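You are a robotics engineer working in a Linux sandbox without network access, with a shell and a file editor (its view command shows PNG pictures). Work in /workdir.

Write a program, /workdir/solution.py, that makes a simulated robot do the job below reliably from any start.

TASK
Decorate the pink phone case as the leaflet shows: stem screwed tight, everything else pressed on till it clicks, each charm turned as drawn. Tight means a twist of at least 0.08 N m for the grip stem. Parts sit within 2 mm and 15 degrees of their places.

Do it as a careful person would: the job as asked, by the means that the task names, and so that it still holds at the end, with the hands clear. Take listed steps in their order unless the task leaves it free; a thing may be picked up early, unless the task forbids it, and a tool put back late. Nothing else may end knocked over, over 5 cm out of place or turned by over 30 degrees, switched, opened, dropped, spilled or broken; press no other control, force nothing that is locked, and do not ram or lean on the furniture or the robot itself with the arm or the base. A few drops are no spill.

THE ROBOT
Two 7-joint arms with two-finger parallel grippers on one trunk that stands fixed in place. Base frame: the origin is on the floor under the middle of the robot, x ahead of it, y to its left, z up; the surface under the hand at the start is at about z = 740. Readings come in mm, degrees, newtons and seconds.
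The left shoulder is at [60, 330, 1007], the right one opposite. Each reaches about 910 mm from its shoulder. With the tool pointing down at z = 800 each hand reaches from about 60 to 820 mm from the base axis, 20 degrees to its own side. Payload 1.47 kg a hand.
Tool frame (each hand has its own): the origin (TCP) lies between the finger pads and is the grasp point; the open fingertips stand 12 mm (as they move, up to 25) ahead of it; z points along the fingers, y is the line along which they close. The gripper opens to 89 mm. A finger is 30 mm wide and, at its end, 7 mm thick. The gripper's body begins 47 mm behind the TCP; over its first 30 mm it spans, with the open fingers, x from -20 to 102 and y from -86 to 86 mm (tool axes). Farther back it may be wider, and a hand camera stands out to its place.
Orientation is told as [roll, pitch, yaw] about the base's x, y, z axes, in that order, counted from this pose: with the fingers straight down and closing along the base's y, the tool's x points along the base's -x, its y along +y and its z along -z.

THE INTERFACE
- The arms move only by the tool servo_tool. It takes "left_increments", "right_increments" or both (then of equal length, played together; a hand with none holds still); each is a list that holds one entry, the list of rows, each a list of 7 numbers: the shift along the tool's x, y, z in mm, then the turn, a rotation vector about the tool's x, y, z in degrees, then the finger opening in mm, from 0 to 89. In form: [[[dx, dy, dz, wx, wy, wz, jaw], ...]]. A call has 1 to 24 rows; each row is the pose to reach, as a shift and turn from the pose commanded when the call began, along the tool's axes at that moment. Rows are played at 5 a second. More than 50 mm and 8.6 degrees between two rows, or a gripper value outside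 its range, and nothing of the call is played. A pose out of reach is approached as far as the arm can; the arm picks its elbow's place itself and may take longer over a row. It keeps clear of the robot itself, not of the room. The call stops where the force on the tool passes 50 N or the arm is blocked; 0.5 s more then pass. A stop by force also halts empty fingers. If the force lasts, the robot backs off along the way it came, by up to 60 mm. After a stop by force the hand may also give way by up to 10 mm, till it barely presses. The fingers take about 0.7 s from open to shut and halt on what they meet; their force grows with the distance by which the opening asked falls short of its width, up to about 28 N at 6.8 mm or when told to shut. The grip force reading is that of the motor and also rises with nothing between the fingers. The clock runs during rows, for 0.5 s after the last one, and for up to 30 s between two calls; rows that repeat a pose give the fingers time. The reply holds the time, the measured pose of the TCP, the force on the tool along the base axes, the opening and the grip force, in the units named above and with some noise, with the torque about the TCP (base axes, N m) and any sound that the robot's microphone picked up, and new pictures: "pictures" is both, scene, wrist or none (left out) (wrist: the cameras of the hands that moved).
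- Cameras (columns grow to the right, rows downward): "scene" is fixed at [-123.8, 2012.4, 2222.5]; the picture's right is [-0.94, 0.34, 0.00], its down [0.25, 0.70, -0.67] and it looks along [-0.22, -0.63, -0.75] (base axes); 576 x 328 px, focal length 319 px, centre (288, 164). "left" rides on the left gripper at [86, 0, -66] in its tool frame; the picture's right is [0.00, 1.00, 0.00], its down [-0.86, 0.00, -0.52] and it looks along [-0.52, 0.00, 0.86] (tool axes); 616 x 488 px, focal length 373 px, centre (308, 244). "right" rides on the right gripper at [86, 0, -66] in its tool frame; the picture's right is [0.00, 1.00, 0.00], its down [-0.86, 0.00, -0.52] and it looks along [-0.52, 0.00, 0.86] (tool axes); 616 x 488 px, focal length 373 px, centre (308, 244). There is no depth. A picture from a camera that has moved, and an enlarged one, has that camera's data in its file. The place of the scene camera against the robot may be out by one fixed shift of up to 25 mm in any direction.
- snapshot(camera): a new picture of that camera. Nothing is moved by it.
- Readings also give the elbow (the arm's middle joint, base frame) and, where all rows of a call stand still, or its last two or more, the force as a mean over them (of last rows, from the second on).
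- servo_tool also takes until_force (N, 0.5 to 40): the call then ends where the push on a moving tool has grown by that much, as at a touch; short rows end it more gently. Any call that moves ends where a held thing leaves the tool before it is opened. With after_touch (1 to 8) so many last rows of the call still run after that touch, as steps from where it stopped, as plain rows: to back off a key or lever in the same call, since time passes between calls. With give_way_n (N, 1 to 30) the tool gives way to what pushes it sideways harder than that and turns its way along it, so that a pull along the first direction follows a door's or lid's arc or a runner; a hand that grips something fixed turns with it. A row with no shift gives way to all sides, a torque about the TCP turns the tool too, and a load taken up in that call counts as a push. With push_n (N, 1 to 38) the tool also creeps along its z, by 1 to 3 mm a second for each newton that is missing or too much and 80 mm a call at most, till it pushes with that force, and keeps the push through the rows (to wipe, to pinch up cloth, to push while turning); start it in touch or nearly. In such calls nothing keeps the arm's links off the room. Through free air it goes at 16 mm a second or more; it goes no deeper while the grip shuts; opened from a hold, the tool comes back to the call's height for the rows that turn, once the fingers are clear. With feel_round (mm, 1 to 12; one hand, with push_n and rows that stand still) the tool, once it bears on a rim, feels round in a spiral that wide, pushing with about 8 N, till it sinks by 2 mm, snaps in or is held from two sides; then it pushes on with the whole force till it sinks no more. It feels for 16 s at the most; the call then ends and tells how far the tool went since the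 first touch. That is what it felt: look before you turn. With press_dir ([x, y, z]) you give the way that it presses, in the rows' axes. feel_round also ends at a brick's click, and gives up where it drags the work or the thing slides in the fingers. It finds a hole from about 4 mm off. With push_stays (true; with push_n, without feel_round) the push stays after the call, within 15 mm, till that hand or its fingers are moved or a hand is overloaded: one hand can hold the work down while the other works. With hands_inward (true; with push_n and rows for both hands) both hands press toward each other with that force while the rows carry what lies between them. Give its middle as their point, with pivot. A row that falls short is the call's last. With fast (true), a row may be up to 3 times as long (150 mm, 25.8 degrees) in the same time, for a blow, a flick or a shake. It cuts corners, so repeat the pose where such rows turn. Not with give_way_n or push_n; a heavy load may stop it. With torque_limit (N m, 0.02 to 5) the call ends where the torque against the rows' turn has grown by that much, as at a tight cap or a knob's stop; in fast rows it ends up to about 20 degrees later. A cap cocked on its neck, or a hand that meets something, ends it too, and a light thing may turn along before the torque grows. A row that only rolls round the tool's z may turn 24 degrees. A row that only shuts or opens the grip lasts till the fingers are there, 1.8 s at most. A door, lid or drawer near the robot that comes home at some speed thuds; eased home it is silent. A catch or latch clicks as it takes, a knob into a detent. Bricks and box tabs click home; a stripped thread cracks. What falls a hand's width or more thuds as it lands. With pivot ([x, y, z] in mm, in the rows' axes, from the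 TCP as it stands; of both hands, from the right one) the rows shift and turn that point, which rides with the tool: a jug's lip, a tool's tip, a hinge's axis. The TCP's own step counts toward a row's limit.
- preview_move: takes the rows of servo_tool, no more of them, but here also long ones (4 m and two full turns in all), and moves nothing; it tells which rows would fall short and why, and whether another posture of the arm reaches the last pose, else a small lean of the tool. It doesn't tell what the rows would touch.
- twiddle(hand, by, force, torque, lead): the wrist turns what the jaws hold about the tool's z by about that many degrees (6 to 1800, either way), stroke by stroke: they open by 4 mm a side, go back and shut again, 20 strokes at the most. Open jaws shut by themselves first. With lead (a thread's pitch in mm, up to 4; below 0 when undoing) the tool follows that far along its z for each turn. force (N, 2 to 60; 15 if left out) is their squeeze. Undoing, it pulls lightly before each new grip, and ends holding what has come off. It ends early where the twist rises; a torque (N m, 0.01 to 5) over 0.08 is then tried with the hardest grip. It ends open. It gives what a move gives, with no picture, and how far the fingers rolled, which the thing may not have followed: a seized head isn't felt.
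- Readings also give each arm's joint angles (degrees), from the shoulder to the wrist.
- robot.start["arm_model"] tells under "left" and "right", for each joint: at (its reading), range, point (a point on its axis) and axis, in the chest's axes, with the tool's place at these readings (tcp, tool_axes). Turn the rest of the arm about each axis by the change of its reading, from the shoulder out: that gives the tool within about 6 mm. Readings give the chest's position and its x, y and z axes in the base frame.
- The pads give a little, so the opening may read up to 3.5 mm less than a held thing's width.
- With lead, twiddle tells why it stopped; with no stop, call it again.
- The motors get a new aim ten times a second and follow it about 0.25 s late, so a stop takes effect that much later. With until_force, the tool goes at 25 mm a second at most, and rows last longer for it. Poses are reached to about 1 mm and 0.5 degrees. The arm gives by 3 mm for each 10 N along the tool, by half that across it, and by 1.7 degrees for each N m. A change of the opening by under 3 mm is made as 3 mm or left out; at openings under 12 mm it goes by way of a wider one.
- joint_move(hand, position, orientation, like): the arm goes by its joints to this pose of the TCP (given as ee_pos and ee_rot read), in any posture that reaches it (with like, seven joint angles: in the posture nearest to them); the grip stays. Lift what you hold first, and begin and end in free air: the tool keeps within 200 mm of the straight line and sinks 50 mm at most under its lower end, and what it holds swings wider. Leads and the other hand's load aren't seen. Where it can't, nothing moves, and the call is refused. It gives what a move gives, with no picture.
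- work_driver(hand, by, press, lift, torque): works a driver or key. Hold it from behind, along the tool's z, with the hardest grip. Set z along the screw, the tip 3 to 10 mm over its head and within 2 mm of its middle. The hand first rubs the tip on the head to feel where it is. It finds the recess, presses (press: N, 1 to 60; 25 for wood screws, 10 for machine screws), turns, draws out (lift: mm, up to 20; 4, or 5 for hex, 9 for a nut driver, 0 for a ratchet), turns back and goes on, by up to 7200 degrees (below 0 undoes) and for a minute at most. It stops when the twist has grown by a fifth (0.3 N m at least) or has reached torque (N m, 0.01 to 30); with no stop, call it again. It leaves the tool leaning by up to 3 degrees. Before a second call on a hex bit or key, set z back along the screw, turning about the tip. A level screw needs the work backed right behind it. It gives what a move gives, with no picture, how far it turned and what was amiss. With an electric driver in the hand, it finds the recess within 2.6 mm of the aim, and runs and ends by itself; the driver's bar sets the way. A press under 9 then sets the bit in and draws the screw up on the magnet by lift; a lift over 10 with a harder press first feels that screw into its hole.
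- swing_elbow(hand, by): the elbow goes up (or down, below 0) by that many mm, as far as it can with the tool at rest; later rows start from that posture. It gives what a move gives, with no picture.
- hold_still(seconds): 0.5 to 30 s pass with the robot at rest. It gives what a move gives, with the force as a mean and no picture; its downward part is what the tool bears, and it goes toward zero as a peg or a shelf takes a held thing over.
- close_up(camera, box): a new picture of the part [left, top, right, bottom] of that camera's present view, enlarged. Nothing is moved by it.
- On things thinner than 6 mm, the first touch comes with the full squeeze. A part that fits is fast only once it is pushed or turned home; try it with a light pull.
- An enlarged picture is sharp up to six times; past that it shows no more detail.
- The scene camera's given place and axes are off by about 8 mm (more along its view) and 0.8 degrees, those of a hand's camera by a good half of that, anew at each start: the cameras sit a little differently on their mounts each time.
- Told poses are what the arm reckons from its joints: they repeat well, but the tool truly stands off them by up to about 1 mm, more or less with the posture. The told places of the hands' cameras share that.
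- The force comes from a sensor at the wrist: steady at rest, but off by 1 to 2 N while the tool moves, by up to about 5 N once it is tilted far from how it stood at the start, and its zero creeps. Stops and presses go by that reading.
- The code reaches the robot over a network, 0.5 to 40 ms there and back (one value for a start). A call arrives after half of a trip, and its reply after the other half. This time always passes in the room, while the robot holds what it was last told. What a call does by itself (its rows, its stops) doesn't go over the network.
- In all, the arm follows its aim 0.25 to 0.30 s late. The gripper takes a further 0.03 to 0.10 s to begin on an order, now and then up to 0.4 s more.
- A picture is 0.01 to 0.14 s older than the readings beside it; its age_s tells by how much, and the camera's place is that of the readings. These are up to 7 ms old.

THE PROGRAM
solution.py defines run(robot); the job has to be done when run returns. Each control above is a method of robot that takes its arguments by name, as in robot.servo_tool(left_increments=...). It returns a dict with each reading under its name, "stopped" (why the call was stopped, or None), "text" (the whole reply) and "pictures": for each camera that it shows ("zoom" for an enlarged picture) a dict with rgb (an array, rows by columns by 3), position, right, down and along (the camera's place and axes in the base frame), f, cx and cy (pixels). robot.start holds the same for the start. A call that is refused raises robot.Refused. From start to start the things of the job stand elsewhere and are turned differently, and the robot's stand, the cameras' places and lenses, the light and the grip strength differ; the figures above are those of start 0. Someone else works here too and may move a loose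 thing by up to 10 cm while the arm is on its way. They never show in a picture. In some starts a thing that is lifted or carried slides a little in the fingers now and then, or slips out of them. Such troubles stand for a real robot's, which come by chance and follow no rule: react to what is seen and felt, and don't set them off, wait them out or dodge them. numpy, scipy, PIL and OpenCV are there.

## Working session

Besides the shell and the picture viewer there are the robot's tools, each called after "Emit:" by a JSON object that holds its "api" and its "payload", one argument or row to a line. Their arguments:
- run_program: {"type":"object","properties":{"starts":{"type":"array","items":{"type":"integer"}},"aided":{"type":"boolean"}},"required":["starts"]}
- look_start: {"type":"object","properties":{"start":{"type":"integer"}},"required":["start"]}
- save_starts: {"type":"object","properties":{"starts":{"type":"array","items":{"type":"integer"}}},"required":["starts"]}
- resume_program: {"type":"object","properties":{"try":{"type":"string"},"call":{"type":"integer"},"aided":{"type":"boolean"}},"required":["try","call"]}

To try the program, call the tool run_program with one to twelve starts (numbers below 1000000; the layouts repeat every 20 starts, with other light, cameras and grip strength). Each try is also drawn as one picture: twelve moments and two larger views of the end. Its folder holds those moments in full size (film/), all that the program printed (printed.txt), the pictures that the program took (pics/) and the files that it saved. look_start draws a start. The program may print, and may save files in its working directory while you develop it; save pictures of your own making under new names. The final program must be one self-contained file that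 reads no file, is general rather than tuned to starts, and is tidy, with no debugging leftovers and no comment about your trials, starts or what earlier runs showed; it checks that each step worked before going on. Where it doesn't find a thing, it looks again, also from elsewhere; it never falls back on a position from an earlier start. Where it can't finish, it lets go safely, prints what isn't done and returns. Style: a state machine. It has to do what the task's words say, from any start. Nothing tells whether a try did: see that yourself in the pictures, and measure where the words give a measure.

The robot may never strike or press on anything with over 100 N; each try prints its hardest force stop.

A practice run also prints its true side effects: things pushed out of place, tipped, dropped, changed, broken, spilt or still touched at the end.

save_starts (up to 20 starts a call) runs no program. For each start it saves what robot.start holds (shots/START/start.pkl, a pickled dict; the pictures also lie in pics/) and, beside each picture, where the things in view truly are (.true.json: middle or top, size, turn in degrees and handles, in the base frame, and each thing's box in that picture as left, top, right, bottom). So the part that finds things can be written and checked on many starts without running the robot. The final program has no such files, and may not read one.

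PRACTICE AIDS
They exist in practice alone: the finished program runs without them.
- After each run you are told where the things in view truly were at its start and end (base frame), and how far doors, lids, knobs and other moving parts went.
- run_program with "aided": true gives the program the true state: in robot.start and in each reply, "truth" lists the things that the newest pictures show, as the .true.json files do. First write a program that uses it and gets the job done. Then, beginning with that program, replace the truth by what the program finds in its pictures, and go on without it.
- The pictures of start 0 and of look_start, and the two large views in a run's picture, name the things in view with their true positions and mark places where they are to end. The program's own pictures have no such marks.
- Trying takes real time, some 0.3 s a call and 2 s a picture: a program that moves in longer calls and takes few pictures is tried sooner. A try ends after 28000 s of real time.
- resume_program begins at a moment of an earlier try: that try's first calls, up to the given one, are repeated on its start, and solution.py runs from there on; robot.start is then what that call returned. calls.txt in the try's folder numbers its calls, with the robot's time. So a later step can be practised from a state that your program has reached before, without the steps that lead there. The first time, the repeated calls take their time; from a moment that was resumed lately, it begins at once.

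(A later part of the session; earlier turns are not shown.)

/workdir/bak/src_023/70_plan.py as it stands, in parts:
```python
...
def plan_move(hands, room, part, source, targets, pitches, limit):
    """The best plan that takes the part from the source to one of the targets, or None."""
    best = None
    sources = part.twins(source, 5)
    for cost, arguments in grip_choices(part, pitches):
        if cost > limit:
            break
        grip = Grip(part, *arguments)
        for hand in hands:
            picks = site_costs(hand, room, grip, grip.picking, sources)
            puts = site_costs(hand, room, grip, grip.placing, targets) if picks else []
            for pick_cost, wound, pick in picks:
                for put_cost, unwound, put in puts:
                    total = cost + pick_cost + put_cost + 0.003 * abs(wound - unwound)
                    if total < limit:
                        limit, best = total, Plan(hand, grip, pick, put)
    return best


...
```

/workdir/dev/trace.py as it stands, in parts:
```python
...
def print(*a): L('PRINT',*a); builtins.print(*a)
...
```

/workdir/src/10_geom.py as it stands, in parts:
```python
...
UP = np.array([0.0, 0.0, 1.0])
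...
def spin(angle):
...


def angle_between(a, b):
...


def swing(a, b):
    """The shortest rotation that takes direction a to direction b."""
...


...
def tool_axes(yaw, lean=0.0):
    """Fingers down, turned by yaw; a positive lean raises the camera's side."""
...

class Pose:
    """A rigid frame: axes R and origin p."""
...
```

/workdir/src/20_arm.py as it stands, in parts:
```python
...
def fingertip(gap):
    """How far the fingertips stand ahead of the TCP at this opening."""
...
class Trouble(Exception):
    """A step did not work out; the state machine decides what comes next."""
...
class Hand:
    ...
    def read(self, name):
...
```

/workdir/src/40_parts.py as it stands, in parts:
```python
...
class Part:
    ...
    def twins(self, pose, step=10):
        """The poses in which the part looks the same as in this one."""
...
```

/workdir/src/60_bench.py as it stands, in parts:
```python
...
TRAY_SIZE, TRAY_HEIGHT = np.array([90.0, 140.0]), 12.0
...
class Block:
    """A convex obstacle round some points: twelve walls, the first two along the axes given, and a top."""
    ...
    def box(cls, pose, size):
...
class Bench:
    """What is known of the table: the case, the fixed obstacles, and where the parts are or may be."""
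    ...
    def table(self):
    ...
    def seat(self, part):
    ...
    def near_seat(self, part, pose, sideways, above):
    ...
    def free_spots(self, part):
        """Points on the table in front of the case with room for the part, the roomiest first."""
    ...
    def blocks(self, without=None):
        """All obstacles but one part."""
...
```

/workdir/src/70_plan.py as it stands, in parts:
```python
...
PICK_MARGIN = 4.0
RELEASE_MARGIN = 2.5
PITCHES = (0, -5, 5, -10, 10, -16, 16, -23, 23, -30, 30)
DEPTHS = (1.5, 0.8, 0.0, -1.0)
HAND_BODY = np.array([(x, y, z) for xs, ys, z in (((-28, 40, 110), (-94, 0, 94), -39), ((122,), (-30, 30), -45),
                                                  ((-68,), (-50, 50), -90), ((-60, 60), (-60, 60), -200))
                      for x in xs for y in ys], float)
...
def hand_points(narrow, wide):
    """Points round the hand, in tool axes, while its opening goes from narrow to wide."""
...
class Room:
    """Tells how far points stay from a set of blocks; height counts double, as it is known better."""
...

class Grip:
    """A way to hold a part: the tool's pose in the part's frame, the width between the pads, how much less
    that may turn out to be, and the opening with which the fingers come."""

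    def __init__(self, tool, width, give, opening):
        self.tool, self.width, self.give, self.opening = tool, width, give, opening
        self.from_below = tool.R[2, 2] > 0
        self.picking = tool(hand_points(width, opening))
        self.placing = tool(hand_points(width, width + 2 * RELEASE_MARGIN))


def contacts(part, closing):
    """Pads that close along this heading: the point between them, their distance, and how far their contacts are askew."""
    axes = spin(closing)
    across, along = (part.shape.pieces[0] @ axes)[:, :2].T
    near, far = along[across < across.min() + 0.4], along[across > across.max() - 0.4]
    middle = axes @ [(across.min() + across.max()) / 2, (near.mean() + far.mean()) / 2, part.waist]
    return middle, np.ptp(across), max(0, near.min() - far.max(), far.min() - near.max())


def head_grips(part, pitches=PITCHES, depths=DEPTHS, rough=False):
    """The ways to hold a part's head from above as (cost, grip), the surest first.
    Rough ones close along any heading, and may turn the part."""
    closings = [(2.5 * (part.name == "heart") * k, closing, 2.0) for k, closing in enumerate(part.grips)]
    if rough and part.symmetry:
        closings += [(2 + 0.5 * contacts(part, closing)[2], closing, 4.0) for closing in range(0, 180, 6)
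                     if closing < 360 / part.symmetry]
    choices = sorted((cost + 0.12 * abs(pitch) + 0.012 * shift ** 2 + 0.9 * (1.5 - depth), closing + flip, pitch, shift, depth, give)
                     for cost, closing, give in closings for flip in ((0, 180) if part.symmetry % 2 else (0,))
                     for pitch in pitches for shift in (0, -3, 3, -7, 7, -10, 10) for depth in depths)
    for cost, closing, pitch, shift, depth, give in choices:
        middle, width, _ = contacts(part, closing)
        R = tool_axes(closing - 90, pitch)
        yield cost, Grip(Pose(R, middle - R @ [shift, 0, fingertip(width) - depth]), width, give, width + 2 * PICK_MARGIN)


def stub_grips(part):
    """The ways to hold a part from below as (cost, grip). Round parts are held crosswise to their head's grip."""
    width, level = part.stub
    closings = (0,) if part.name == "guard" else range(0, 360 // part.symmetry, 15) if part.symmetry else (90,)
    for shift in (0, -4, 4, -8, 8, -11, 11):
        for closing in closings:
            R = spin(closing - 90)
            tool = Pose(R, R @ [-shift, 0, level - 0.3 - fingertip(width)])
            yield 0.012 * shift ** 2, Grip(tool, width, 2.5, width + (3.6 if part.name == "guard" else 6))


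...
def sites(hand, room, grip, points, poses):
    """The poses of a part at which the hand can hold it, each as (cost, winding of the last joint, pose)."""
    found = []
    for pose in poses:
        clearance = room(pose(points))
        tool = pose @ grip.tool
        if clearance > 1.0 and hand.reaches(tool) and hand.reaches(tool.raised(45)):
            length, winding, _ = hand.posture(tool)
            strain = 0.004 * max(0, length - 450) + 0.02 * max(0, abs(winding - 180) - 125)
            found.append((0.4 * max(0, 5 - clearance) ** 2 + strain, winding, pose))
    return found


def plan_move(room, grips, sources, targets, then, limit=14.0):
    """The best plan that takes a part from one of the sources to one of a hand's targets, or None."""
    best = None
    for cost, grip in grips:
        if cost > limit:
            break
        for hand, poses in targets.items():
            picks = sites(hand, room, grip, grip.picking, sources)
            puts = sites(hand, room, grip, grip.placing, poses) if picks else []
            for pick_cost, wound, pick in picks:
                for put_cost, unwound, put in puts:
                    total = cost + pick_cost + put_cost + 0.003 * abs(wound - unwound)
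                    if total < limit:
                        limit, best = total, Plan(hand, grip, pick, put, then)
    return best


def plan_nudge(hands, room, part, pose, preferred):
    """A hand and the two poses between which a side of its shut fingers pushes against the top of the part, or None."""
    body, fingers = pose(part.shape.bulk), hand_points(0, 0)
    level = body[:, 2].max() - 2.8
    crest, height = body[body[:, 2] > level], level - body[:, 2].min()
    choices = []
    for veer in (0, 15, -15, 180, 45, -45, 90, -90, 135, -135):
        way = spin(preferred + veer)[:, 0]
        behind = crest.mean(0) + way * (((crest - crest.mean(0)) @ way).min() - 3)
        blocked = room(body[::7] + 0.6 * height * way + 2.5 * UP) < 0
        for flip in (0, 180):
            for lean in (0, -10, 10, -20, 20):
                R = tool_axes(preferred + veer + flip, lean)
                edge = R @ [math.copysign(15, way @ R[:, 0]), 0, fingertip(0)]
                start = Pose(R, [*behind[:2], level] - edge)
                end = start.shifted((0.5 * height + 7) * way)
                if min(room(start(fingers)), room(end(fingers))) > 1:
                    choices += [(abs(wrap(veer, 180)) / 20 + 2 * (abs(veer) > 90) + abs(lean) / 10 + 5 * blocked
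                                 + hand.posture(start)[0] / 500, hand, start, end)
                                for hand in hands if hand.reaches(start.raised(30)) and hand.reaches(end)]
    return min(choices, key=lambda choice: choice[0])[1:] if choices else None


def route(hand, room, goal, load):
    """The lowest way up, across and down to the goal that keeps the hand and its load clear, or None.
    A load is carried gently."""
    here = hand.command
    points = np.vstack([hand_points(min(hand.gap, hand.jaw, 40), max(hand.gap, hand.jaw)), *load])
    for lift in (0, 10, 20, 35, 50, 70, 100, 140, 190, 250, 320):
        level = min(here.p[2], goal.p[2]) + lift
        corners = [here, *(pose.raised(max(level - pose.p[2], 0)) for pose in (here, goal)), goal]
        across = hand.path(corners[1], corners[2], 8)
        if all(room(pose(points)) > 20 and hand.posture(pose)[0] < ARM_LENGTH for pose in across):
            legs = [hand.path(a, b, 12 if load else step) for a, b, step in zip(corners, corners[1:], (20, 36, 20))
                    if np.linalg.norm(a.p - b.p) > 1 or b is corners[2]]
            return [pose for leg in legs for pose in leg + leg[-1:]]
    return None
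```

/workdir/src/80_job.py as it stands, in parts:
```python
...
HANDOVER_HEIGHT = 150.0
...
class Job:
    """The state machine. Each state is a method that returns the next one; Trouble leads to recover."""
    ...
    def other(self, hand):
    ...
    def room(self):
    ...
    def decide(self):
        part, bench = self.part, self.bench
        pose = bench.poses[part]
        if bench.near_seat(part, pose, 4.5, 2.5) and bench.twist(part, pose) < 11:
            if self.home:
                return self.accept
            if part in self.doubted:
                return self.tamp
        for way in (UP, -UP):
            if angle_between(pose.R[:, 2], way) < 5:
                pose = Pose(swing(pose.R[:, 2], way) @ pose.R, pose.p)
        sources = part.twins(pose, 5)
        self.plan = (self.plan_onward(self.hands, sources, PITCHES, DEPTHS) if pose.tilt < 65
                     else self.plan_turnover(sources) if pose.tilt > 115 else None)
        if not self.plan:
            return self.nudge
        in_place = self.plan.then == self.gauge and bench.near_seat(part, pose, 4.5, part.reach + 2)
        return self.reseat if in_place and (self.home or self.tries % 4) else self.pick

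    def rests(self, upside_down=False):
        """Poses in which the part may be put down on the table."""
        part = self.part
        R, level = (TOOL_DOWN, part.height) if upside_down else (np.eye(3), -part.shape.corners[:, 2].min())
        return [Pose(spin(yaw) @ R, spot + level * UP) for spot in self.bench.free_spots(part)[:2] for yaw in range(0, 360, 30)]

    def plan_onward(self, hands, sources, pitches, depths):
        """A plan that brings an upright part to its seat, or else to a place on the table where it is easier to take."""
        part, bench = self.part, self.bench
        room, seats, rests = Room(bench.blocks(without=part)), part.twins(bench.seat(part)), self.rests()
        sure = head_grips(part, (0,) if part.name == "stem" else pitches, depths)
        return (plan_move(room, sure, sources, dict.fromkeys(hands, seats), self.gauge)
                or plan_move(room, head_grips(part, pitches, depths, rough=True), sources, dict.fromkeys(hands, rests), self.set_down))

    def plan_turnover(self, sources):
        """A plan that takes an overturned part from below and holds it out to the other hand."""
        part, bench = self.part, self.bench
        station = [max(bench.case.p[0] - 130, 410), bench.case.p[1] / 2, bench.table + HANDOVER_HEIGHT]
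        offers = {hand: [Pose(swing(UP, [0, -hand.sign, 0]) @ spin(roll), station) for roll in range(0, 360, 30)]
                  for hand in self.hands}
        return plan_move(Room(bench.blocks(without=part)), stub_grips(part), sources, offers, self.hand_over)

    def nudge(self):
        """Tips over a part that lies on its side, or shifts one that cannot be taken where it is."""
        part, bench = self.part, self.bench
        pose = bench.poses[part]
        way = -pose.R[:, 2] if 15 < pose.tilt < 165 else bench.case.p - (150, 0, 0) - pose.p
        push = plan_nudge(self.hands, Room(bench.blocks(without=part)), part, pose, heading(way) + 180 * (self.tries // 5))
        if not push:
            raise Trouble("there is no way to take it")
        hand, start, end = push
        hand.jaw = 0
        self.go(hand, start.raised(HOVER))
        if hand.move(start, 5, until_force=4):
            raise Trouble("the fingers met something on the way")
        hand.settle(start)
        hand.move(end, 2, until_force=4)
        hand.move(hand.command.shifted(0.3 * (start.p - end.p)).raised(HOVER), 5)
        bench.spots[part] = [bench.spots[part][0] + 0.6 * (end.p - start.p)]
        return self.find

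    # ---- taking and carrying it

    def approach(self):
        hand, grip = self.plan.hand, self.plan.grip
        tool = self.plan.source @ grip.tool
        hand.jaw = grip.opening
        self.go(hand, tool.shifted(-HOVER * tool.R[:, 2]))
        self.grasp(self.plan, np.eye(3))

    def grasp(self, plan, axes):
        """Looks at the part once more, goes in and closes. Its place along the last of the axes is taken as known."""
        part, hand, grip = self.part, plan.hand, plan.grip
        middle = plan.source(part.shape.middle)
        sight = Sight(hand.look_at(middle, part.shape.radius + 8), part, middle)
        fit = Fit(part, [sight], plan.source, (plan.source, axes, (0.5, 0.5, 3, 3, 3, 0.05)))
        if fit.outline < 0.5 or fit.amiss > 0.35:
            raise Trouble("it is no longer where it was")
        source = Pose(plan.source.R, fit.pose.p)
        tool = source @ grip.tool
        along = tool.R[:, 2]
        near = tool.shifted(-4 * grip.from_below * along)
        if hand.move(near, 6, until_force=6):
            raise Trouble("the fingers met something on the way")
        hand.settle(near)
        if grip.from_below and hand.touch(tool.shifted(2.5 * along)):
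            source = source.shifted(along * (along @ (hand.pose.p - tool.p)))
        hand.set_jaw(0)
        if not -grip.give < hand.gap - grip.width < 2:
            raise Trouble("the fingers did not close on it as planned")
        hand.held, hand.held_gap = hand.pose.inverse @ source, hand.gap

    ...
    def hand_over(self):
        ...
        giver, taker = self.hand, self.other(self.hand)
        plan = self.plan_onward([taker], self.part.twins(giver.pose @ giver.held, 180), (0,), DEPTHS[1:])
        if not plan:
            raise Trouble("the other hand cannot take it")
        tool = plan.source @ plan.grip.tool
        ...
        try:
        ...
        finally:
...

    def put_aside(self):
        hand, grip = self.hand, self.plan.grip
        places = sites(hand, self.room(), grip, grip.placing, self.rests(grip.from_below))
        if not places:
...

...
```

```bash
cd /workdir && cp -r src bak/src_026
python - <<'EOF'
import re
p='src/70_plan.py'; s=open(p).read()
s=s.replace('''DEPTHS = (1.5, 0.8, 0.0, -1.0)
''','''DEPTHS = (1.5, 0.8, 0.0, -1.0)
LEAN_LIMITS = (-23, 50)
''')
s=s.replace('''    """A way to hold a part: the tool's pose in the part's frame, the width between the pads, how much less
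    that may turn out to be, and the opening with which the fingers come."""

    def __init__(self, tool, width, give, opening):
        self.tool, self.width, self.give, self.opening = tool, width, give, opening
        self.from_below = tool.R[2, 2] > 0
''','''    """A way to hold a part: the tool's pose in the part's frame and its pitch, the width between the pads,
    how much less that may turn out to be, and the opening with which the fingers come."""

    def __init__(self, tool, pitch, width, give, opening, on_stub=False):
        self.tool, self.pitch, self.width, self.give, self.opening, self.on_stub = tool, pitch, width, give, opening, on_stub
''')
s=s.replace('''    """The ways to hold a part's head from above as (cost, grip), the surest first.''','''    """The ways to hold a part's head by its sides as (cost, grip), the surest first.''')
s=s.replace('''    choices = sorted((cost + 0.12 * abs(pitch) + 0.012 * shift ** 2 + 0.9 * (1.5 - depth), closing + flip, pitch, shift, depth, give)
''','''    least = min(map(abs, pitches))
    choices = sorted((cost + 0.12 * (abs(pitch) - least) + 0.012 * shift ** 2 + 0.9 * (1.5 - depth), closing + flip, pitch, shift, depth, give)
''')
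s=s.replace("fingertip(width) - depth]), width, give, width + 2 * PICK_MARGIN)","fingertip(width) - depth]), pitch, width, give, width + 2 * PICK_MARGIN)")
s=s.replace('''Grip(tool, width, 2.5, width + (3.6 if part.name == "guard" else 6))''','''Grip(tool, 0, width, 2.5, width + (3.6 if part.name == "guard" else 6), on_stub=True)''')
s=s.replace('''def plan_move(room, grips, sources, targets, then, limit=14.0):
    """The best plan that takes a part from one of the sources to one of a hand's targets, or None."""''','''def plan_move(room, hands, grips, sources, targets, then, limit=14.0):
    """The best plan that takes a part from one of the sources to one of targets(hand, grip), or None."""''')
s=s.replace('''        for hand, poses in targets.items():
            picks = sites(hand, room, grip, grip.picking, sources)
            puts = sites(hand, room, grip, grip.placing, poses) if picks else []''','''        for hand in hands:
            picks = sites(hand, room, grip, grip.picking, sources)
            puts = sites(hand, room, grip, grip.placing, targets(hand, grip)) if picks else []''')
s=s.replace('''    for pose in poses:
        clearance = room(pose(points))
        tool = pose @ grip.tool
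        if clearance > 1.0 and''','''    for pose in poses:
        tool = pose @ grip.tool
        clearance = room(pose(points)) if tool.R[2, 2] < 0.1 else 0
        if clearance > 1.0 and''')
open(p,'w').write(s)

p='src/80_job.py'; s=open(p).read()
a=s.index('        sources = part.twins(pose, 5)\n'); b=s.index('    def nudge(self):')
s=s[:a]+'''        sources = part.twins(pose, 5)
        self.plan = (pose.tilt < 65 and self.plan_seating(self.hands, sources, PITCHES, DEPTHS)
                     or pose.tilt > 140 and self.plan_turnover(sources)
                     or self.plan_righting(self.hands, sources, [side * pose.tilt + lean for side in (1, -1) for lean in PITCHES], DEPTHS))
        if not self.plan:
            return self.nudge
        in_place = self.plan.then == self.gauge and bench.near_seat(part, pose, 4.5, part.reach + 2)
        return self.reseat if in_place and (self.home or self.tries % 4) else self.pick

    def rests(self, hand, grip):
        """Poses in which the part, so held, may be put down on the table, as level as the hand allows."""
        turns = [tool_axes(yaw, np.clip(grip.pitch, *LEAN_LIMITS)) @ grip.tool.R.T for yaw in range(0, 360, 30)]
        return [Pose(R, spot + (1 - (self.part.shape.corners @ R[2]).min()) * UP)
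                for spot in self.bench.free_spots(self.part)[:2] for R in turns]

    def plan_seating(self, hands, sources, pitches, depths):
        """A plan that brings the part to its seat."""
        part, bench = self.part, self.bench
        grips, seats = head_grips(part, (0,) if part.name == "stem" else pitches, depths), part.twins(bench.seat(part))
        return plan_move(Room(bench.blocks(without=part)), hands, grips, sources, lambda hand, grip: seats, self.gauge)

    def plan_righting(self, hands, sources, pitches, depths):
        """A plan that puts the part down on a free spot of the table, more upright than it was."""
        grips = head_grips(self.part, pitches, depths, rough=True)
        return plan_move(Room(self.bench.blocks(without=self.part)), hands, grips, sources, self.rests, self.set_down, 20.0)

    def plan_turnover(self, sources):
        """A plan that takes an overturned part by its stub and holds it out to the other hand."""
        part, bench = self.part, self.bench
        station = [max(bench.case.p[0] - 130, 410), bench.case.p[1] / 2, bench.table + HANDOVER_HEIGHT]

        def offers(hand, grip):
            return [Pose(swing(UP, [0, -hand.sign, 0]) @ spin(roll), station) for roll in range(0, 360, 30)]

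        return plan_move(Room(bench.blocks(without=part)), self.hands, stub_grips(part), sources, offers, self.hand_over)

'''+s[b:]
s=s.replace('''        """Tips over a part that lies on its side, or shifts one that cannot be taken where it is."""
        part, bench = self.part, self.bench
        pose = bench.poses[part]
        way = -pose.R[:, 2] if 15 < pose.tilt < 165 else bench.case.p - (150, 0, 0) - pose.p
''','''        """Shifts a part that cannot be taken where it is."""
        part, bench = self.part, self.bench
        pose = bench.poses[part]
        way = bench.case.p - (150, 0, 0) - pose.p
''')
s=s.replace("4 * grip.from_below * along","4 * grip.on_stub * along").replace("if grip.from_below and hand.touch","if grip.on_stub and hand.touch")
s=s.replace('''        plan = self.plan_onward([taker], self.part.twins(giver.pose @ giver.held, 180), (0,), DEPTHS[1:])
''','''        choices = [taker], self.part.twins(giver.pose @ giver.held, 180), (0,), DEPTHS[1:]
        plan = self.plan_seating(*choices) or self.plan_righting(*choices)
''')
s=s.replace("self.rests(grip.from_below))","self.rests(hand, grip))")
open(p,'w').write(s)
EOF
cat dev/trace.py dev/scramble.py dev/lib.py dev/sum.py; ls tmp | head -50
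```

```text
# ---- dev tracing
import pickle,time,traceback,builtins
np.set_printoptions(suppress=True,linewidth=200,precision=2)
_LOG=open('trace.txt','w'); _J=[None]; _T={}; _N=[0]; _DATA=[]
def L(*a): builtins.print('%6.1f'%(_J[0].hands[0].latest['t'] if _J[0] else 0),*a,file=_LOG,flush=True)
def print(*a): L('PRINT',*a); builtins.print(*a)
def _tn(n): return {'stem':'grip stem','guard':'camera guard','disc':'grip disc'}.get(n,n+' charm')
_note=Hand.note
def note(self,r):
    _note(self,r); _N[0]+=1
    t=r.get('truth')
    if t:
        if isinstance(t,dict): t=t['things']
        _T.update({x['name']:x for x in t})
    if not r.get('pictures'):
        tx=r['text']; h=[l.strip().replace('the force on the tool changed by as much as was asked; the commanded pose now lies on the row\'s line, as far along as the tool got','UF')[:200] for l in tx.split('\n') if not l.startswith(('left_','right_','chest','t:','left joints','right joints','truth'))]
        L('   #%d'%_N[0],self.side[0],self.pose.p,'w%.0f'%self.winding(self.pose),'E%.0f'%(unit(np.cross(UP,self.pose([0,0,-WRIST])-self.shoulder))@(self.read('elbow')-self.shoulder)),'F',self.force,'gap',self.gap,*h)
    return r
Hand.note=note
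_fit=Fit.__init__; _FITS=[]
def fit_init(self,part,sights,*a,**k): _fit(self,part,sights,*a,**k); self.sights=sights; self.part=part; _FITS.append(self)
Fit.__init__=fit_init
def _show(tag):
    if not _FITS: return
    F=max((f for f in _FITS if f.sights[-1] is _FITS[-1].sights[-1]),key=lambda f:f.score); _FITS.clear(); part=F.part; t=_T.get(_tn(part.name))
    e=''
    if t: e='err %s T%d'%(min((P(part.shape.middle)-t['centre'] for P in part.twins(F.pose,360)),key=np.linalg.norm).round(1),t['tilt'])
    L(' fit',tag,F.pose.p,'tilt %.1f yaw %.1f score %.0f out %.2f amiss %.2f'%(F.pose.tilt,heading(F.pose.R[:,0]),F.score,F.outline,F.amiss),e)
    ims=[]
    for s,k in zip(F.sights,F.slack):
        im=np.clip(s.view.rgb*1.4,0,255).astype(np.uint8); P=F.pose.shifted(k)
        pts,ac,ln,outer=part.shape.visible(P.inverse(s.view.camera.p))
        for u,o in zip(s.view.project(P(pts)),outer): cv2.circle(im,tuple(int(x*16) for x in u),30,(0,255,0) if o else (255,0,255),-1,16,4)
        cv2.putText(im,'%d %s %s'%(_N[0],part.name,tag),(5,30),0,0.9,(255,255,255),2); ims.append(im)
    cv2.imwrite('f%03d_%s_%s.jpg'%(_N[0],part.name,tag),np.hstack(ims)[...,::-1])
def _wrap(name,state):
    f=getattr(Job,name)
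    def g(self,*a,**k):
        _J[0]=self; t0=time.process_time()
        if state: L('==',name,self.part.name if self.part else '')
        if name=='see_hold': h0=self.hand.held
        if name in('see_case','see_stem'): c0=self.hand.case
        try: r=f(self,*a,**k)
        except Trouble: raise
        except Exception: L(traceback.format_exc()); raise
        finally:
            if name in('inspect','see_hold','see_stem','check','grasp') or state: _show(name)
        if name=='see_hold': L(' held',self.hand.held.p,'moved',self.hand.held.p-h0.p,'turn',turn_of(self.hand.held.R@h0.R.T))
        if name in('see_case','see_stem'): L(' case',self.hand.case.p,'moved',self.hand.case(self.part.seat)-c0(self.part.seat),'yaw %.2f'%heading(self.hand.case.R[:,0]))
        if name=='calibrate': L(' mount',a[0].mount.p-CAMERA_MOUNT.p,'case',a[0].case.p)
        if name=='decide' and self.plan: p=self.plan; L(' plan',p.hand.side,'('+p.then.__name__[:4]+',%.0f,%.0f,%.0f)'%(heading(p.grip.tool.R[:,1]),angle_between(p.grip.tool.R[:,2],-UP),(p.grip.tool.inverse(self.part.shape.middle))[0]),'w %.1f'%p.grip.width,'pick',np.array(p.hand.posture(p.source@p.grip.tool)).round(),'put',np.array(p.hand.posture(p.target@p.grip.tool)).round(),'cpu %.1f'%(time.process_time()-t0))
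        if name=='check' and _tn(self.part.name) in _T: L(' TRUTH',_T[_tn(self.part.name)],'seat',self.bench.seat(self.part).p)
        return r
    g.__name__=name; setattr(Job,name,g)
for _n in 'survey find decide pick carry gauge insert screw release check recover finish tamp set_down nudge hand_over put_aside reseat'.split():
    if hasattr(Job,_n): _wrap(_n,True)
for _n in 'inspect see_hold see_case see_stem calibrate grasp'.split():
    if hasattr(Job,_n): _wrap(_n,False)

def _hw(name):
    f=getattr(Hand,name)
    def g(self,*a,**k):
        r=f(self,*a,**k); J=_J[0]
        if self.held and J.plan and J.plan.then==J.gauge: L(' >',name,a[0] if name!='touch' else '',((self.pose@self.held).p-J.aim().p).round(1),J.sounds or '')
        return r
    setattr(Hand,name,g)
for _n in('touch','press','push'): _hw(_n)

# ---- dev: drop every part once on its way, to practise the recovery
_carry=Job.carry; _dropped=set(); _RNG=[None]
def carry(self):
    hand=self.hand
    if _RNG[0] is None: _RNG[0]=np.random.default_rng(int(abs(self.robot.start['pictures']['left']['rgb'].astype(int).sum()))%100000+SEED)
    rng=_RNG[0]
    if self.part in _dropped or self.plan.then!=self.gauge or self.part.name in SKIP: return _carry(self)
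    _dropped.add(self.part); self.bench.poses.pop(self.part,None)
    hand.move(hand.command.raised(12),4)
    goal=(self.plan.target@self.plan.grip.tool).raised(HOVER+5); s=rng.uniform(0.05,0.95); a=hand.command
    way=unit((goal.p-a.p)*[1,1,0]); speed=rng.uniform(*SPEED)
    p=a.p+s*(goal.p-a.p)-way*speed*0.6; p[2]=max(a.p[2]+8,818)+rng.uniform(0,15)
    if abs(p[0]-self.bench.case.p[0])<190 and abs(p[1]-self.bench.case.p[1])<150: p[2]+=10
    R=turn(rng.normal(0,TILT,3)*[1,1,0])@a.R
    if not hand.reaches(Pose(R,p)): R=a.R
    self.go(hand,Pose(R,p))
    d=hand.command.R.T@way*speed*0.2; hand.jaw=hand.gap+16
    hand.play([(d*k,(0,0,0),0 if k<3 else hand.jaw) for k in range(1,7)]); hand.track(afresh=True); hand.held_gap=999
    raise Trouble('DROPPED v%.0f'%speed)
Job.carry=carry
import pickle,glob,time,sys
for _f in sorted(glob.glob('/workdir/src/*.py')): exec(compile(open(_f).read(),_f,'exec'))
np.set_printoptions(suppress=True,linewidth=200,precision=2)
def V(d,mount=CAMERA_MOUNT): return View(d,Pose(d['R'],d['p']),mount)
def mont(ims,cols,w=308):
    ims=[cv2.resize(i,(w,int(w*488/616)),interpolation=cv2.INTER_AREA) for i in ims]
    while len(ims)%cols: ims.append(ims[0]*0)
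    return np.vstack([np.hstack(ims[i:i+cols]) for i in range(0,len(ims),cols)])
def save(im,name='a'): cv2.imwrite(f'/workdir/tmp/{name}.png',np.ascontiguousarray(im[...,::-1]))
PARTS={p.name:p for p in leaflet_parts()}
TN={'stem':'grip stem','guard':'camera guard','disc':'grip disc'}
tn=lambda n: TN.get(n,n+' charm')
def overlay(view,part,pose,txt='',im=None):
    im=np.clip(view.rgb*1.3,0,255).astype(np.uint8) if im is None else im
    if pose is not None:
        pts,ac,ln,outer=part.shape.visible(pose.inverse(view.camera.p))
        for u,o in zip(view.project(pose(pts)),outer): cv2.circle(im,tuple(int(x*16) for x in u),36,(0,255,0) if o else (255,0,255),-1,16,4)
    cv2.putText(im,txt,(5,30),0,0.9,(255,255,255),2); return im
import sys,glob,re
for f in sorted(glob.glob(f'/workdir/runs/{sys.argv[1]}*/trace.txt')):
    print('#####',f.split('/')[-2]); line=''
    for l in open(f):
        l=re.sub(r' +',' ',l.strip()).replace('[ ','[').replace(' ]',']'); t,_,b=l.partition(' ')
        if b.startswith('== '):
            w=b.split()
            if w[1]=='find': print(line); line=f'{t} {w[2]}:'
            elif w[1] not in('decide','pick','carry','gauge','insert','release','check','survey','screw'): line+=' '+w[1].upper()
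        elif b.startswith('fit inspect'): line+=' T'+re.search(r'tilt (\d+)',b)[1]
        elif b.startswith('plan'): line+=' '+b[5]+b[b.index('('):b.index(')')+1].replace(' ','')
        elif b.startswith('>') and len(sys.argv)>2: line+=' '+b[2:].replace('touch ','t').replace('press ','p').replace("{'snap'}",'S')
        elif b.startswith('PRINT'): line+=' !!'+b[6:].split(': ',1)[-1][:110]
        elif b.startswith('fit check') and len(sys.argv)>2: line+=' chk'+re.search(r'out (\S+)',b)[1]
        elif b.startswith('TRUTH'):
            d=eval(b[6:b.index('}')+1]); line+=' =>z%d y%d T%d'%(d['centre'][2],d['yaw'],d['tilt'])
        elif 'pop' in b or 'thud' in b or 'leant' in b or 'Traceback' in b: line+=' **'+re.search('pop|thud|leant|Traceback',b)[0]
    print(line)
a.png
c2.py
cal.pkl
cal.py
cal2.py
col.py
kin.py
m0.png
m1.png
m2.png
m3.png
mont.py
mont2.py
mount.py
opt.py
reach.py
res.pkl
t.py
t1.py
t10.py
t2.py
t3.py
t4.py
t5.py
t6.py
t7.py
t8.py
t9.py
tr.py
```

```bash
cd /workdir && ls shots | head -3 && cat > tmp/plan_t.py <<'EOF'
exec(open('/workdir/dev/lib.py').read())
from scipy.spatial import ConvexHull
class Rb:
    start=pickle.load(open('/workdir/shots/0/start.pkl','rb')); Refused=ValueError
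J=Job(Rb); case=Pose(spin(-90),[488,20,769]); J.bench=Bench(case,J.parts)
J.bench.trays=[Block.box(Pose(spin(-90),[488,20+s*175,752]),TRAY_SIZE) for s in(1,-1)]
def stable(part):
    pts=part.shape.corners; com=part.shape.bulk.mean(0); h=ConvexHull(pts); out=[]
    for eq,sim in zip(h.equations,h.simplices):
        n=eq[:3]; q=com-(n@com+eq[3])*n; A=pts[sim].T
        w=np.linalg.lstsq(np.vstack([A,np.ones(3)]),np.r_[q,1],rcond=None)[0]
        if w.min()>-1e-6:
            t=angle_between(-n,UP); hh=-(n@com+eq[3])
            if not any(abs(t-a)<4 and abs(hh-b)<0.3 for a,b,_ in out): out.append((t,hh,swing(n,-UP)))
    return out
rng=np.random.default_rng(int(sys.argv[1]))
for part in J.parts:
    J.part=part
    for t,hh,R in stable(part):
        if t<5: continue
        line='%-8s T%3.0f h%.1f:'%(part.name,t,hh)
        for k in range(4):
            R2=spin(rng.uniform(0,360))@R; c=part.shape.corners@R2.T
            xy=np.array([[380,0],[488,20+62+(-c[:,1].min())],[488-104-c[:,0].max(),40],[470,20-95]][k])
            J.bench.poses={part:Pose(R2,[*xy,740-c[:,2].min()])}; t0=time.time()
            J.decide(); p=J.plan
            line+=' | '+('%s %s p%d lean%d->T%d w%.0f'%(p.hand.side[0],p.then.__name__[:4],p.grip.pitch,angle_between((p.source@p.grip.tool).R[:,2],-UP),p.target.tilt,p.grip.width) if p else 'NONE')+' %.0fs'%(time.time()-t0)
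        print(line,flush=True)
EOF
timeout 560 python tmp/plan_t.py 0
```

```text
0
1
10
stem     T 23 h10.8: | r set_ p-12 lean10->T0 w26 4s | l set_ p-17 lean12->T0 w26 2s | l gaug p0 lean22->T0 w26 0s | r gaug p0 lean22->T0 w26 0s
stem     T120 h11.8: | r set_ p-129 lean22->T106 w26 3s | l set_ p-89 lean33->T66 w26 1s | r set_ p-124 lean25->T101 w26 2s | l set_ p-89 lean30->T66 w26 0s
stem     T 90 h12.7: | NONE 3s | l set_ p-67 lean30->T44 w26 1s | l set_ p-90 lean25->T67 w26 2s | l set_ p-60 lean31->T37 w26 0s
stem     T180 h11.6: | r hand p0 lean0->T90 w8 0s | l hand p0 lean0->T90 w8 0s | l hand p0 lean0->T90 w8 0s | r hand p0 lean0->T90 w8 0s
guard    T 90 h15.5: | NONE 2s | NONE 2s | r set_ p-90 lean17->T66 w64 1s | NONE 2s
guard    T 90 h30.5: | r set_ p-90 lean0->T66 w31 1s | r set_ p-60 lean30->T36 w31 0s | r set_ p-60 lean29->T36 w31 0s | r set_ p-60 lean29->T36 w31 0s
guard    T180 h3.1: | NONE 3s | l hand p0 lean0->T90 w25 0s | r set_ p-180 lean0->T157 w61 1s | r hand p0 lean0->T90 w25 0s
round    T 32 h7.5: | NONE 6s | l gaug p5 lean27->T0 w17 2s | NONE 6s | r gaug p0 lean31->T0 w17 0s
round    T 90 h8.4: | NONE 2s | NONE 2s | NONE 2s | r set_ p-80 lean11->T56 w17 1s
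round    T180 h4.2: | r hand p0 lean0->T90 w5 0s | l hand p0 lean0->T90 w5 0s | r hand p0 lean0->T90 w5 0s | r hand p0 lean0->T90 w5 0s
star     T 32 h7.4: | l gaug p23 lean53->T0 w19 0s | l gaug p23 lean11->T0 w19 0s | l gaug p23 lean11->T0 w19 0s | l gaug p0 lean31->T0 w19 0s
star     T 25 h7.6: | r set_ p35 lean59->T0 w19 9s | l gaug p0 lean25->T0 w19 0s | NONE 8s | r gaug p0 lean25->T0 w19 0s
star     T 90 h8.5: | NONE 5s | NONE 5s | NONE 5s | r set_ p-60 lean29->T36 w20 0s
star     T180 h4.2: | l hand p0 lean0->T90 w5 0s | l hand p0 lean0->T90 w5 0s | r hand p0 lean0->T90 w5 0s | r hand p0 lean0->T90 w5 0s
heart    T 46 h7.3: | NONE 6s | NONE 5s | r set_ p-15 lean32->T0 w17 5s | r set_ p15 lean30->T0 w16 1s
heart    T 33 h7.6: | NONE 6s | NONE 6s | NONE 6s | l gaug p-5 lean28->T0 w17 0s
heart    T 34 h6.6: | l set_ p-33 lean9->T10 w18 4s | l set_ p-23 lean24->T0 w17 6s | l gaug p-23 lean10->T0 w18 0s | l gaug p0 lean33->T0 w18 0s
heart    T 90 h6.7: | NONE 4s | NONE 4s | NONE 4s | l set_ p-90 lean6->T67 w16 2s
heart    T 90 h9.3: | NONE 4s | l set_ p-74 lean21->T51 w17 4s | r set_ p-106 lean21->T83 w17 4s | r set_ p-60 lean30->T37 w18 0s
heart    T180 h4.2: | l hand p0 lean0->T90 w5 0s | l hand p0 lean0->T90 w5 0s | l hand p0 lean0->T90 w5 0s | r hand p0 lean0->T90 w5 0s
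square   T 36 h7.4: | NONE 4s | r gaug p-16 lean20->T0 w15 0s | NONE 4s | l gaug p0 lean36->T0 w15 0s
square   T 25 h7.9: | r set_ p-20 lean7->T0 w20 3s | l gaug p-10 lean19->T0 w15 0s | r gaug p0 lean25->T0 w15 0s | r gaug p10 lean19->T0 w15 0s
square   T 90 h7.6: | NONE 3s | NONE 3s | NONE 2s | r set_ p-74 lean15->T50 w15 1s
square   T 90 h7.3: | NONE 3s | NONE 3s | NONE 2s | r set_ p-74 lean15->T50 w15 0s
square   T180 h4.1: | l set_ p-170 lean9->T147 w21 4s | l hand p0 lean0->T90 w5 0s | r hand p0 lean0->T90 w5 0s | r hand p0 lean0->T90 w5 0s
triangle T180 h4.2: | l set_ p-180 lean0->T157 w18 6s | l hand p0 lean0->T90 w5 0s | r hand p0 lean0->T90 w5 0s | r hand p0 lean0->T90 w5 0s
triangle T 48 h6.5: | NONE 8s | l set_ p-43 lean26->T20 w17 8s | l set_ p-43 lean26->T20 w17 8s | r set_ p-18 lean29->T0 w19 6s
triangle T 90 h5.5: | NONE 5s | NONE 5s | NONE 5s | NONE 5s
hexagon  T 34 h7.4: | NONE 4s | NONE 4s | NONE 4s | r gaug p10 lean25->T0 w16 0s
hexagon  T 90 h8.0: | r set_ p-80 lean9->T57 w18 1s | NONE 2s | NONE 2s | r set_ p-80 lean9->T57 w18 1s
hexagon  T180 h4.2: | NONE 4s | l hand p0 lean0->T90 w5 0s | l hand p0 lean0->T90 w5 0s | r hand p0 lean0->T90 w5 0s
diamond  T 44 h6.7: | NONE 5s | NONE 4s | NONE 4s | l set_ p-38 lean13->T15 w12 1s
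diamond  T 90 h5.9: | NONE 3s | NONE 3s | NONE 3s | r set_ p-89 lean18->T66 w12 1s
diamond  T 90 h6.3: | NONE 3s | NONE 3s | NONE 3s | l set_ p-90 lean18->T67 w12 1s
diamond  T180 h4.3: | r set_ p-170 lean9->T147 w14 5s | l hand p0 lean0->T90 w5 0s | l hand p0 lean0->T90 w5 0s | r hand p0 lean0->T90 w5 0s
disc     T 90 h17.0: | r set_ p-90 lean33->T66 w34 2s | l set_ p-60 lean30->T36 w34 0s | l set_ p-60 lean30->T36 w34 0s | r set_ p-60 lean31->T36 w34 0s
disc     T180 h4.7: | r hand p0 lean0->T90 w34 0s | l hand p0 lean0->T90 w34 0s | r hand p0 lean0->T90 w34 0s | r hand p0 lean0->T90 w34 0s
```

```bash
cd /workdir && python - <<'EOF'
p='src/70_plan.py'; s=open(p).read()
s=s.replace("LEAN_LIMITS = (-23, 50)\n","SHIFTS = (0, -3, 3, -7, 7, -10, 10)\n")
a=s.index('class Grip:'); b=s.index('def stub_grips')
s=s[:a]+'''class Grip:
    """A way to hold a part: the tool's pose in the part's frame, the width between the pads, how much less that
    may turn out to be, the opening with which the fingers come, and the lean with which they would put it down."""

    def __init__(self, tool, width, give, opening, lean=0.0, on_stub=False):
        self.tool, self.width, self.give, self.opening, self.lean, self.on_stub = tool, width, give, opening, lean, on_stub
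        self.picking = tool(hand_points(width, opening))
        self.placing = tool(hand_points(width, width + 2 * RELEASE_MARGIN))


def pinch(points):
    """Pads that close along y on these points: the point between them, their distance, and how far their contacts are askew."""
    across = points[:, 1]
    near, far = points[across < across.min() + 0.4], points[across > across.max() - 0.4]
    middle = (near.mean(0) + far.mean(0)) / 2
    askew = np.maximum(0, np.maximum(near.min(0) - far.max(0), far.min(0) - near.max(0)))
    return np.array([middle[0], (across.min() + across.max()) / 2, middle[2]]), np.ptp(across), math.hypot(askew[0], askew[2])


def head_grips(part, pitches=PITCHES, depths=DEPTHS):
    """The ways to hold a part's head that are fit for seating it, as (cost, grip), the surest first."""
    choices = sorted((2.5 * (part.name == "heart") * k + 0.12 * abs(pitch) + 0.012 * shift ** 2 + 0.9 * (1.5 - depth),
                      closing + flip - 90, pitch, shift, depth)
                     for k, closing in enumerate(part.grips) for flip in ((0, 180) if part.symmetry % 2 else (0,))
                     for pitch in ((0,) if part.name == "stem" else pitches) for shift in SHIFTS for depth in depths)
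    for cost, yaw, pitch, shift, depth in choices:
        middle, width, _ = pinch(part.shape.pieces[0] @ spin(yaw))
        R = tool_axes(yaw, pitch)
        tool = Pose(R, spin(yaw) @ middle - R @ [shift, 0, fingertip(width) - depth])
        yield cost, Grip(tool, width, 2.0, width + 2 * PICK_MARGIN, pitch)


def loose_grips(part, pose):
    """The ways to take a part however it lies, as (cost, grip). Those that can put it down more upright come first."""
    choices = []
    for yaw in range(0, 360, 10):
        for lean in (0, -20, 20):
            R = pose.R.T @ tool_axes(yaw, lean)
            points = part.shape.points @ R
            tilts = {put: angle_between(tool_axes(0, put) @ R[2], UP) for put in (lean, -20, 20, 35, 50)}
            for tip in np.arange(points[:, 2].min() + 3.5, points[:, 2].max(), 1.25 + part.span / 30):
                middle, width, askew = pinch(points[points[:, 2] < tip])
                wedge = width - np.ptp(points[points[:, 2] < tip - 2, 1])
                cost = 8 * askew / width + 1.5 * wedge + 0.05 * abs(lean)
                choices += [(cost + 0.1 * min(tilt, 80) + 0.01 * abs(put) + 0.015 * shift ** 2, R, width,
                             (middle[0] - shift, middle[1], tip - fingertip(width)), put)
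                            for put, tilt in tilts.items() for shift in (*SHIFTS, -12, 12)
                            if put == lean or tilt < min(pose.tilt - 10, 70)]
    for cost, R, width, place, put in sorted(choices, key=lambda choice: choice[0]):
        yield cost, Grip(Pose(R, R @ place), width, 0.4 * width, width + 2 * PICK_MARGIN, put)


'''+s[b:]
s=s.replace("Grip(tool, 0, width, 2.5,","Grip(tool, width, 2.5,")
a=s.index('def plan_nudge'); b=s.index('def route(')
s=s[:a]+s[b:]
s=s.replace('''        tool = pose @ grip.tool
        clearance = room(pose(points)) if tool.R[2, 2] < 0.1 else 0
''','''        tool, clearance = pose @ grip.tool, room(pose(points))
''')
s=s.replace("then, limit=14.0):","then, limit):")
open(p,'w').write(s)

p='src/80_job.py'; s=open(p).read()
a=s.index('        sources = part.twins(pose, 5)\n'); b=s.index('    # ---- taking and carrying it')
s=s[:a]+'''        room, sources = Room(bench.blocks(without=part)), part.twins(pose, 5)
        self.plan = (pose.tilt < 65 and plan_move(room, self.hands, head_grips(part), sources, self.seats, self.gauge, 14)
                     or pose.tilt > 140 and plan_move(room, self.hands, stub_grips(part), sources, self.offers, self.hand_over, 14)
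                     or plan_move(room, self.hands, loose_grips(part, pose), [pose], self.rests, self.set_down, 22))
        if not self.plan:
            raise Trouble("there is no way to take it")
        in_place = self.plan.then == self.gauge and bench.near_seat(part, pose, 4.5, part.reach + 2)
        return self.reseat if in_place and (self.home or self.tries % 4) else self.pick

    def seats(self, hand, grip):
        """The poses in which the part sits as drawn."""
        return self.part.twins(self.bench.seat(self.part))

    def rests(self, hand, grip):
        """Poses in which the part, so held, may be put down on the table."""
        turns = [tool_axes(yaw, grip.lean) @ grip.tool.R.T for yaw in range(0, 360, 30)]
        return [Pose(R, spot + (1.5 - (self.part.shape.corners @ R[2]).min()) * UP)
                for spot in self.bench.free_spots(self.part)[:2] for R in turns]

    def offers(self, hand, grip):
        """Poses in which this hand holds the part's head out to the other."""
        bench = self.bench
        station = [max(bench.case.p[0] - 130, 410), bench.case.p[1] / 2, bench.table + HANDOVER_HEIGHT]
        return [Pose(swing(UP, [0, -hand.sign, 0]) @ spin(roll), station) for roll in range(0, 360, 30)]

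'''+s[b:]
s=s.replace('''        choices = [taker], self.part.twins(giver.pose @ giver.held, 180), (0,), DEPTHS[1:]
        plan = self.plan_seating(*choices) or self.plan_righting(*choices)
''','''        grips, sources = list(head_grips(self.part, (0,), DEPTHS[1:])), self.part.twins(giver.pose @ giver.held, 180)
        plan = (plan_move(self.room(), [taker], grips, sources, self.seats, self.gauge, 14)
                or plan_move(self.room(), [taker], grips, sources, self.rests, self.set_down, 14))
''')
open(p,'w').write(s)

p='tmp/plan_t.py'; s=open(p).read()
s=s.replace("[[380,0],","[[330,0],").replace("J.decide(); p=J.plan","J.plan=None\n            try: J.decide()\n            except Trouble: pass\n            p=J.plan").replace("p.grip.pitch","p.grip.lean")
open(p,'w').write(s)
EOF
timeout 560 python tmp/plan_t.py 0
```

```text
stem     T 23 h10.8: | l gaug p0 lean22->T0 w26 0s | l set_ p-20 lean0->T2 w14 1s | l gaug p0 lean22->T0 w26 0s | r gaug p0 lean22->T0 w26 0s
stem     T120 h11.8: | l set_ p50 lean19->T49 w26 1s | l set_ p0 lean0->T119 w27 1s | r set_ p0 lean0->T119 w27 1s | r set_ p50 lean19->T49 w26 1s
stem     T 90 h12.7: | r set_ p50 lean19->T20 w25 1s | l set_ p50 lean0->T55 w27 1s | l set_ p0 lean0->T90 w8 1s | r set_ p50 lean0->T40 w26 2s
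stem     T180 h11.6: | l hand p0 lean0->T90 w8 0s | l hand p0 lean0->T90 w8 0s | l hand p0 lean0->T90 w8 0s | r hand p0 lean0->T90 w8 0s
guard    T 90 h15.5: | r set_ p50 lean19->T20 w61 1s | l set_ p50 lean19->T20 w61 1s | r set_ p50 lean0->T41 w61 1s | r set_ p50 lean19->T20 w61 1s
guard    T 90 h30.5: | r set_ p50 lean19->T20 w31 2s | r set_ p50 lean19->T20 w31 3s | r set_ p50 lean19->T20 w31 2s | r set_ p50 lean19->T20 w31 2s
guard    T180 h3.1: | r hand p0 lean0->T90 w25 0s | l hand p0 lean0->T90 w25 0s | l set_ p0 lean0->T180 w48 1s | r hand p0 lean0->T90 w25 0s
round    T 32 h7.5: | l gaug p0 lean31->T0 w17 0s | l gaug p5 lean27->T0 w17 2s | r set_ p0 lean0->T31 w19 4s | r gaug p0 lean31->T0 w17 0s
round    T 90 h8.4: | r set_ p50 lean19->T20 w17 1s | l set_ p50 lean0->T50 w18 1s | r set_ p0 lean0->T90 w15 2s | r set_ p50 lean0->T40 w17 3s
round    T180 h4.2: | l hand p0 lean0->T90 w5 0s | l hand p0 lean0->T90 w5 0s | r hand p0 lean0->T90 w5 0s | r hand p0 lean0->T90 w5 0s
star     T 32 h7.4: | r gaug p0 lean31->T0 w19 0s | l gaug p23 lean11->T0 w19 0s | l gaug p23 lean11->T0 w19 0s | l gaug p0 lean31->T0 w19 0s
star     T 25 h7.6: | r gaug p0 lean25->T0 w19 0s | l gaug p0 lean25->T0 w19 0s | r set_ p0 lean0->T25 w21 1s | r gaug p0 lean25->T0 w19 0s
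star     T 90 h8.5: | l set_ p50 lean19->T20 w20 1s | r set_ p50 lean19->T20 w4 2s | r set_ p50 lean19->T21 w4 2s | r set_ p35 lean19->T35 w20 2s
star     T180 h4.2: | l hand p0 lean0->T90 w5 0s | l hand p0 lean0->T90 w5 0s | r hand p0 lean0->T90 w5 0s | r hand p0 lean0->T90 w5 0s
heart    T 46 h7.3: | r set_ p35 lean0->T10 w16 1s | l set_ p0 lean0->T45 w19 2s | r set_ p0 lean0->T45 w19 2s | r set_ p35 lean0->T10 w16 1s
heart    T 33 h7.6: | r gaug p0 lean33->T0 w17 0s | l set_ p0 lean0->T33 w18 2s | r set_ p0 lean0->T33 w19 2s | l gaug p-5 lean28->T0 w17 0s
heart    T 34 h6.6: | l gaug p0 lean33->T0 w18 0s | l set_ p0 lean0->T33 w19 1s | l gaug p-23 lean10->T0 w18 0s | l gaug p0 lean33->T0 w18 0s
heart    T 90 h6.7: | r set_ p50 lean19->T20 w9 1s | l set_ p0 lean0->T90 w17 2s | r set_ p0 lean0->T90 w12 1s | l set_ p50 lean19->T20 w10 1s
heart    T 90 h9.3: | r set_ p50 lean19->T21 w18 1s | l set_ p50 lean0->T55 w18 2s | l set_ p20 lean19->T53 w19 2s | r set_ p50 lean0->T40 w18 2s
heart    T180 h4.2: | r hand p0 lean0->T90 w5 0s | l hand p0 lean0->T90 w5 0s | l hand p0 lean0->T90 w5 0s | r hand p0 lean0->T90 w5 0s
square   T 36 h7.4: | l gaug p0 lean36->T0 w15 0s | r gaug p-16 lean20->T0 w15 0s | l set_ p0 lean0->T36 w17 2s | l gaug p0 lean36->T0 w15 0s
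square   T 25 h7.9: | r gaug p0 lean25->T0 w15 0s | l gaug p-10 lean19->T0 w15 0s | r gaug p0 lean25->T0 w15 0s | r gaug p10 lean19->T0 w15 0s
square   T 90 h7.6: | l set_ p50 lean19->T20 w15 1s | r set_ p20 lean19->T50 w16 3s | l set_ p20 lean19->T54 w17 2s | r set_ p50 lean19->T20 w15 1s
square   T 90 h7.3: | r set_ p50 lean19->T20 w16 1s | l set_ p0 lean0->T90 w15 2s | r set_ p0 lean0->T90 w12 2s | r set_ p35 lean19->T35 w15 1s
square   T180 h4.1: | l hand p0 lean0->T90 w5 0s | l hand p0 lean0->T90 w5 0s | r hand p0 lean0->T90 w5 0s | r hand p0 lean0->T90 w5 0s
triangle T180 h4.2: | l hand p0 lean0->T90 w5 0s | l hand p0 lean0->T90 w5 0s | r hand p0 lean0->T90 w5 0s | r hand p0 lean0->T90 w5 0s
triangle T 48 h6.5: | l set_ p50 lean0->T3 w19 1s | l set_ p0 lean0->T48 w19 1s | r set_ p0 lean0->T48 w18 1s | r set_ p20 lean0->T33 w18 2s
triangle T 90 h5.5: | r set_ p0 lean0->T90 w13 1s | l set_ p50 lean0->T51 w14 1s | l set_ p-20 lean19->T90 w4 3s | l set_ p50 lean19->T20 w8 1s
hexagon  T 34 h7.4: | l gaug p-10 lean25->T0 w16 0s | l set_ p0 lean0->T33 w19 2s | r set_ p0 lean0->T33 w19 1s | r gaug p10 lean25->T0 w16 0s
hexagon  T 90 h8.0: | r set_ p50 lean0->T42 w19 2s | l set_ p0 lean0->T90 w19 2s | r set_ p50 lean0->T47 w19 1s | r set_ p50 lean0->T46 w19 2s
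hexagon  T180 h4.2: | r hand p0 lean0->T90 w5 0s | l hand p0 lean0->T90 w5 0s | l hand p0 lean0->T90 w5 0s | r hand p0 lean0->T90 w5 0s
diamond  T 44 h6.7: | l gaug p-10 lean34->T0 w12 0s | l set_ p35 lean0->T25 w22 1s | r set_ p0 lean0->T43 w18 2s | l set_ p35 lean0->T13 w13 1s
diamond  T 90 h5.9: | l set_ p50 lean20->T20 w14 0s | l set_ p50 lean0->T53 w16 1s | l set_ p50 lean0->T65 w15 1s | r set_ p35 lean19->T35 w14 0s
diamond  T 90 h6.3: | l set_ p50 lean19->T20 w14 0s | l set_ p50 lean0->T49 w16 1s | r set_ p0 lean0->T90 w16 1s | r set_ p50 lean19->T20 w14 1s
diamond  T180 h4.3: | l hand p0 lean0->T90 w5 0s | l hand p0 lean0->T90 w5 0s | l hand p0 lean0->T90 w5 0s | r hand p0 lean0->T90 w5 0s
disc     T 90 h17.0: | l set_ p50 lean19->T20 w34 2s | l set_ p50 lean19->T20 w34 1s | l set_ p50 lean20->T20 w34 1s | r set_ p35 lean19->T35 w34 3s
disc     T180 h4.7: | r hand p0 lean0->T90 w34 0s | l hand p0 lean0->T90 w34 0s | r hand p0 lean0->T90 w34 0s | r hand p0 lean0->T90 w34 0s
```

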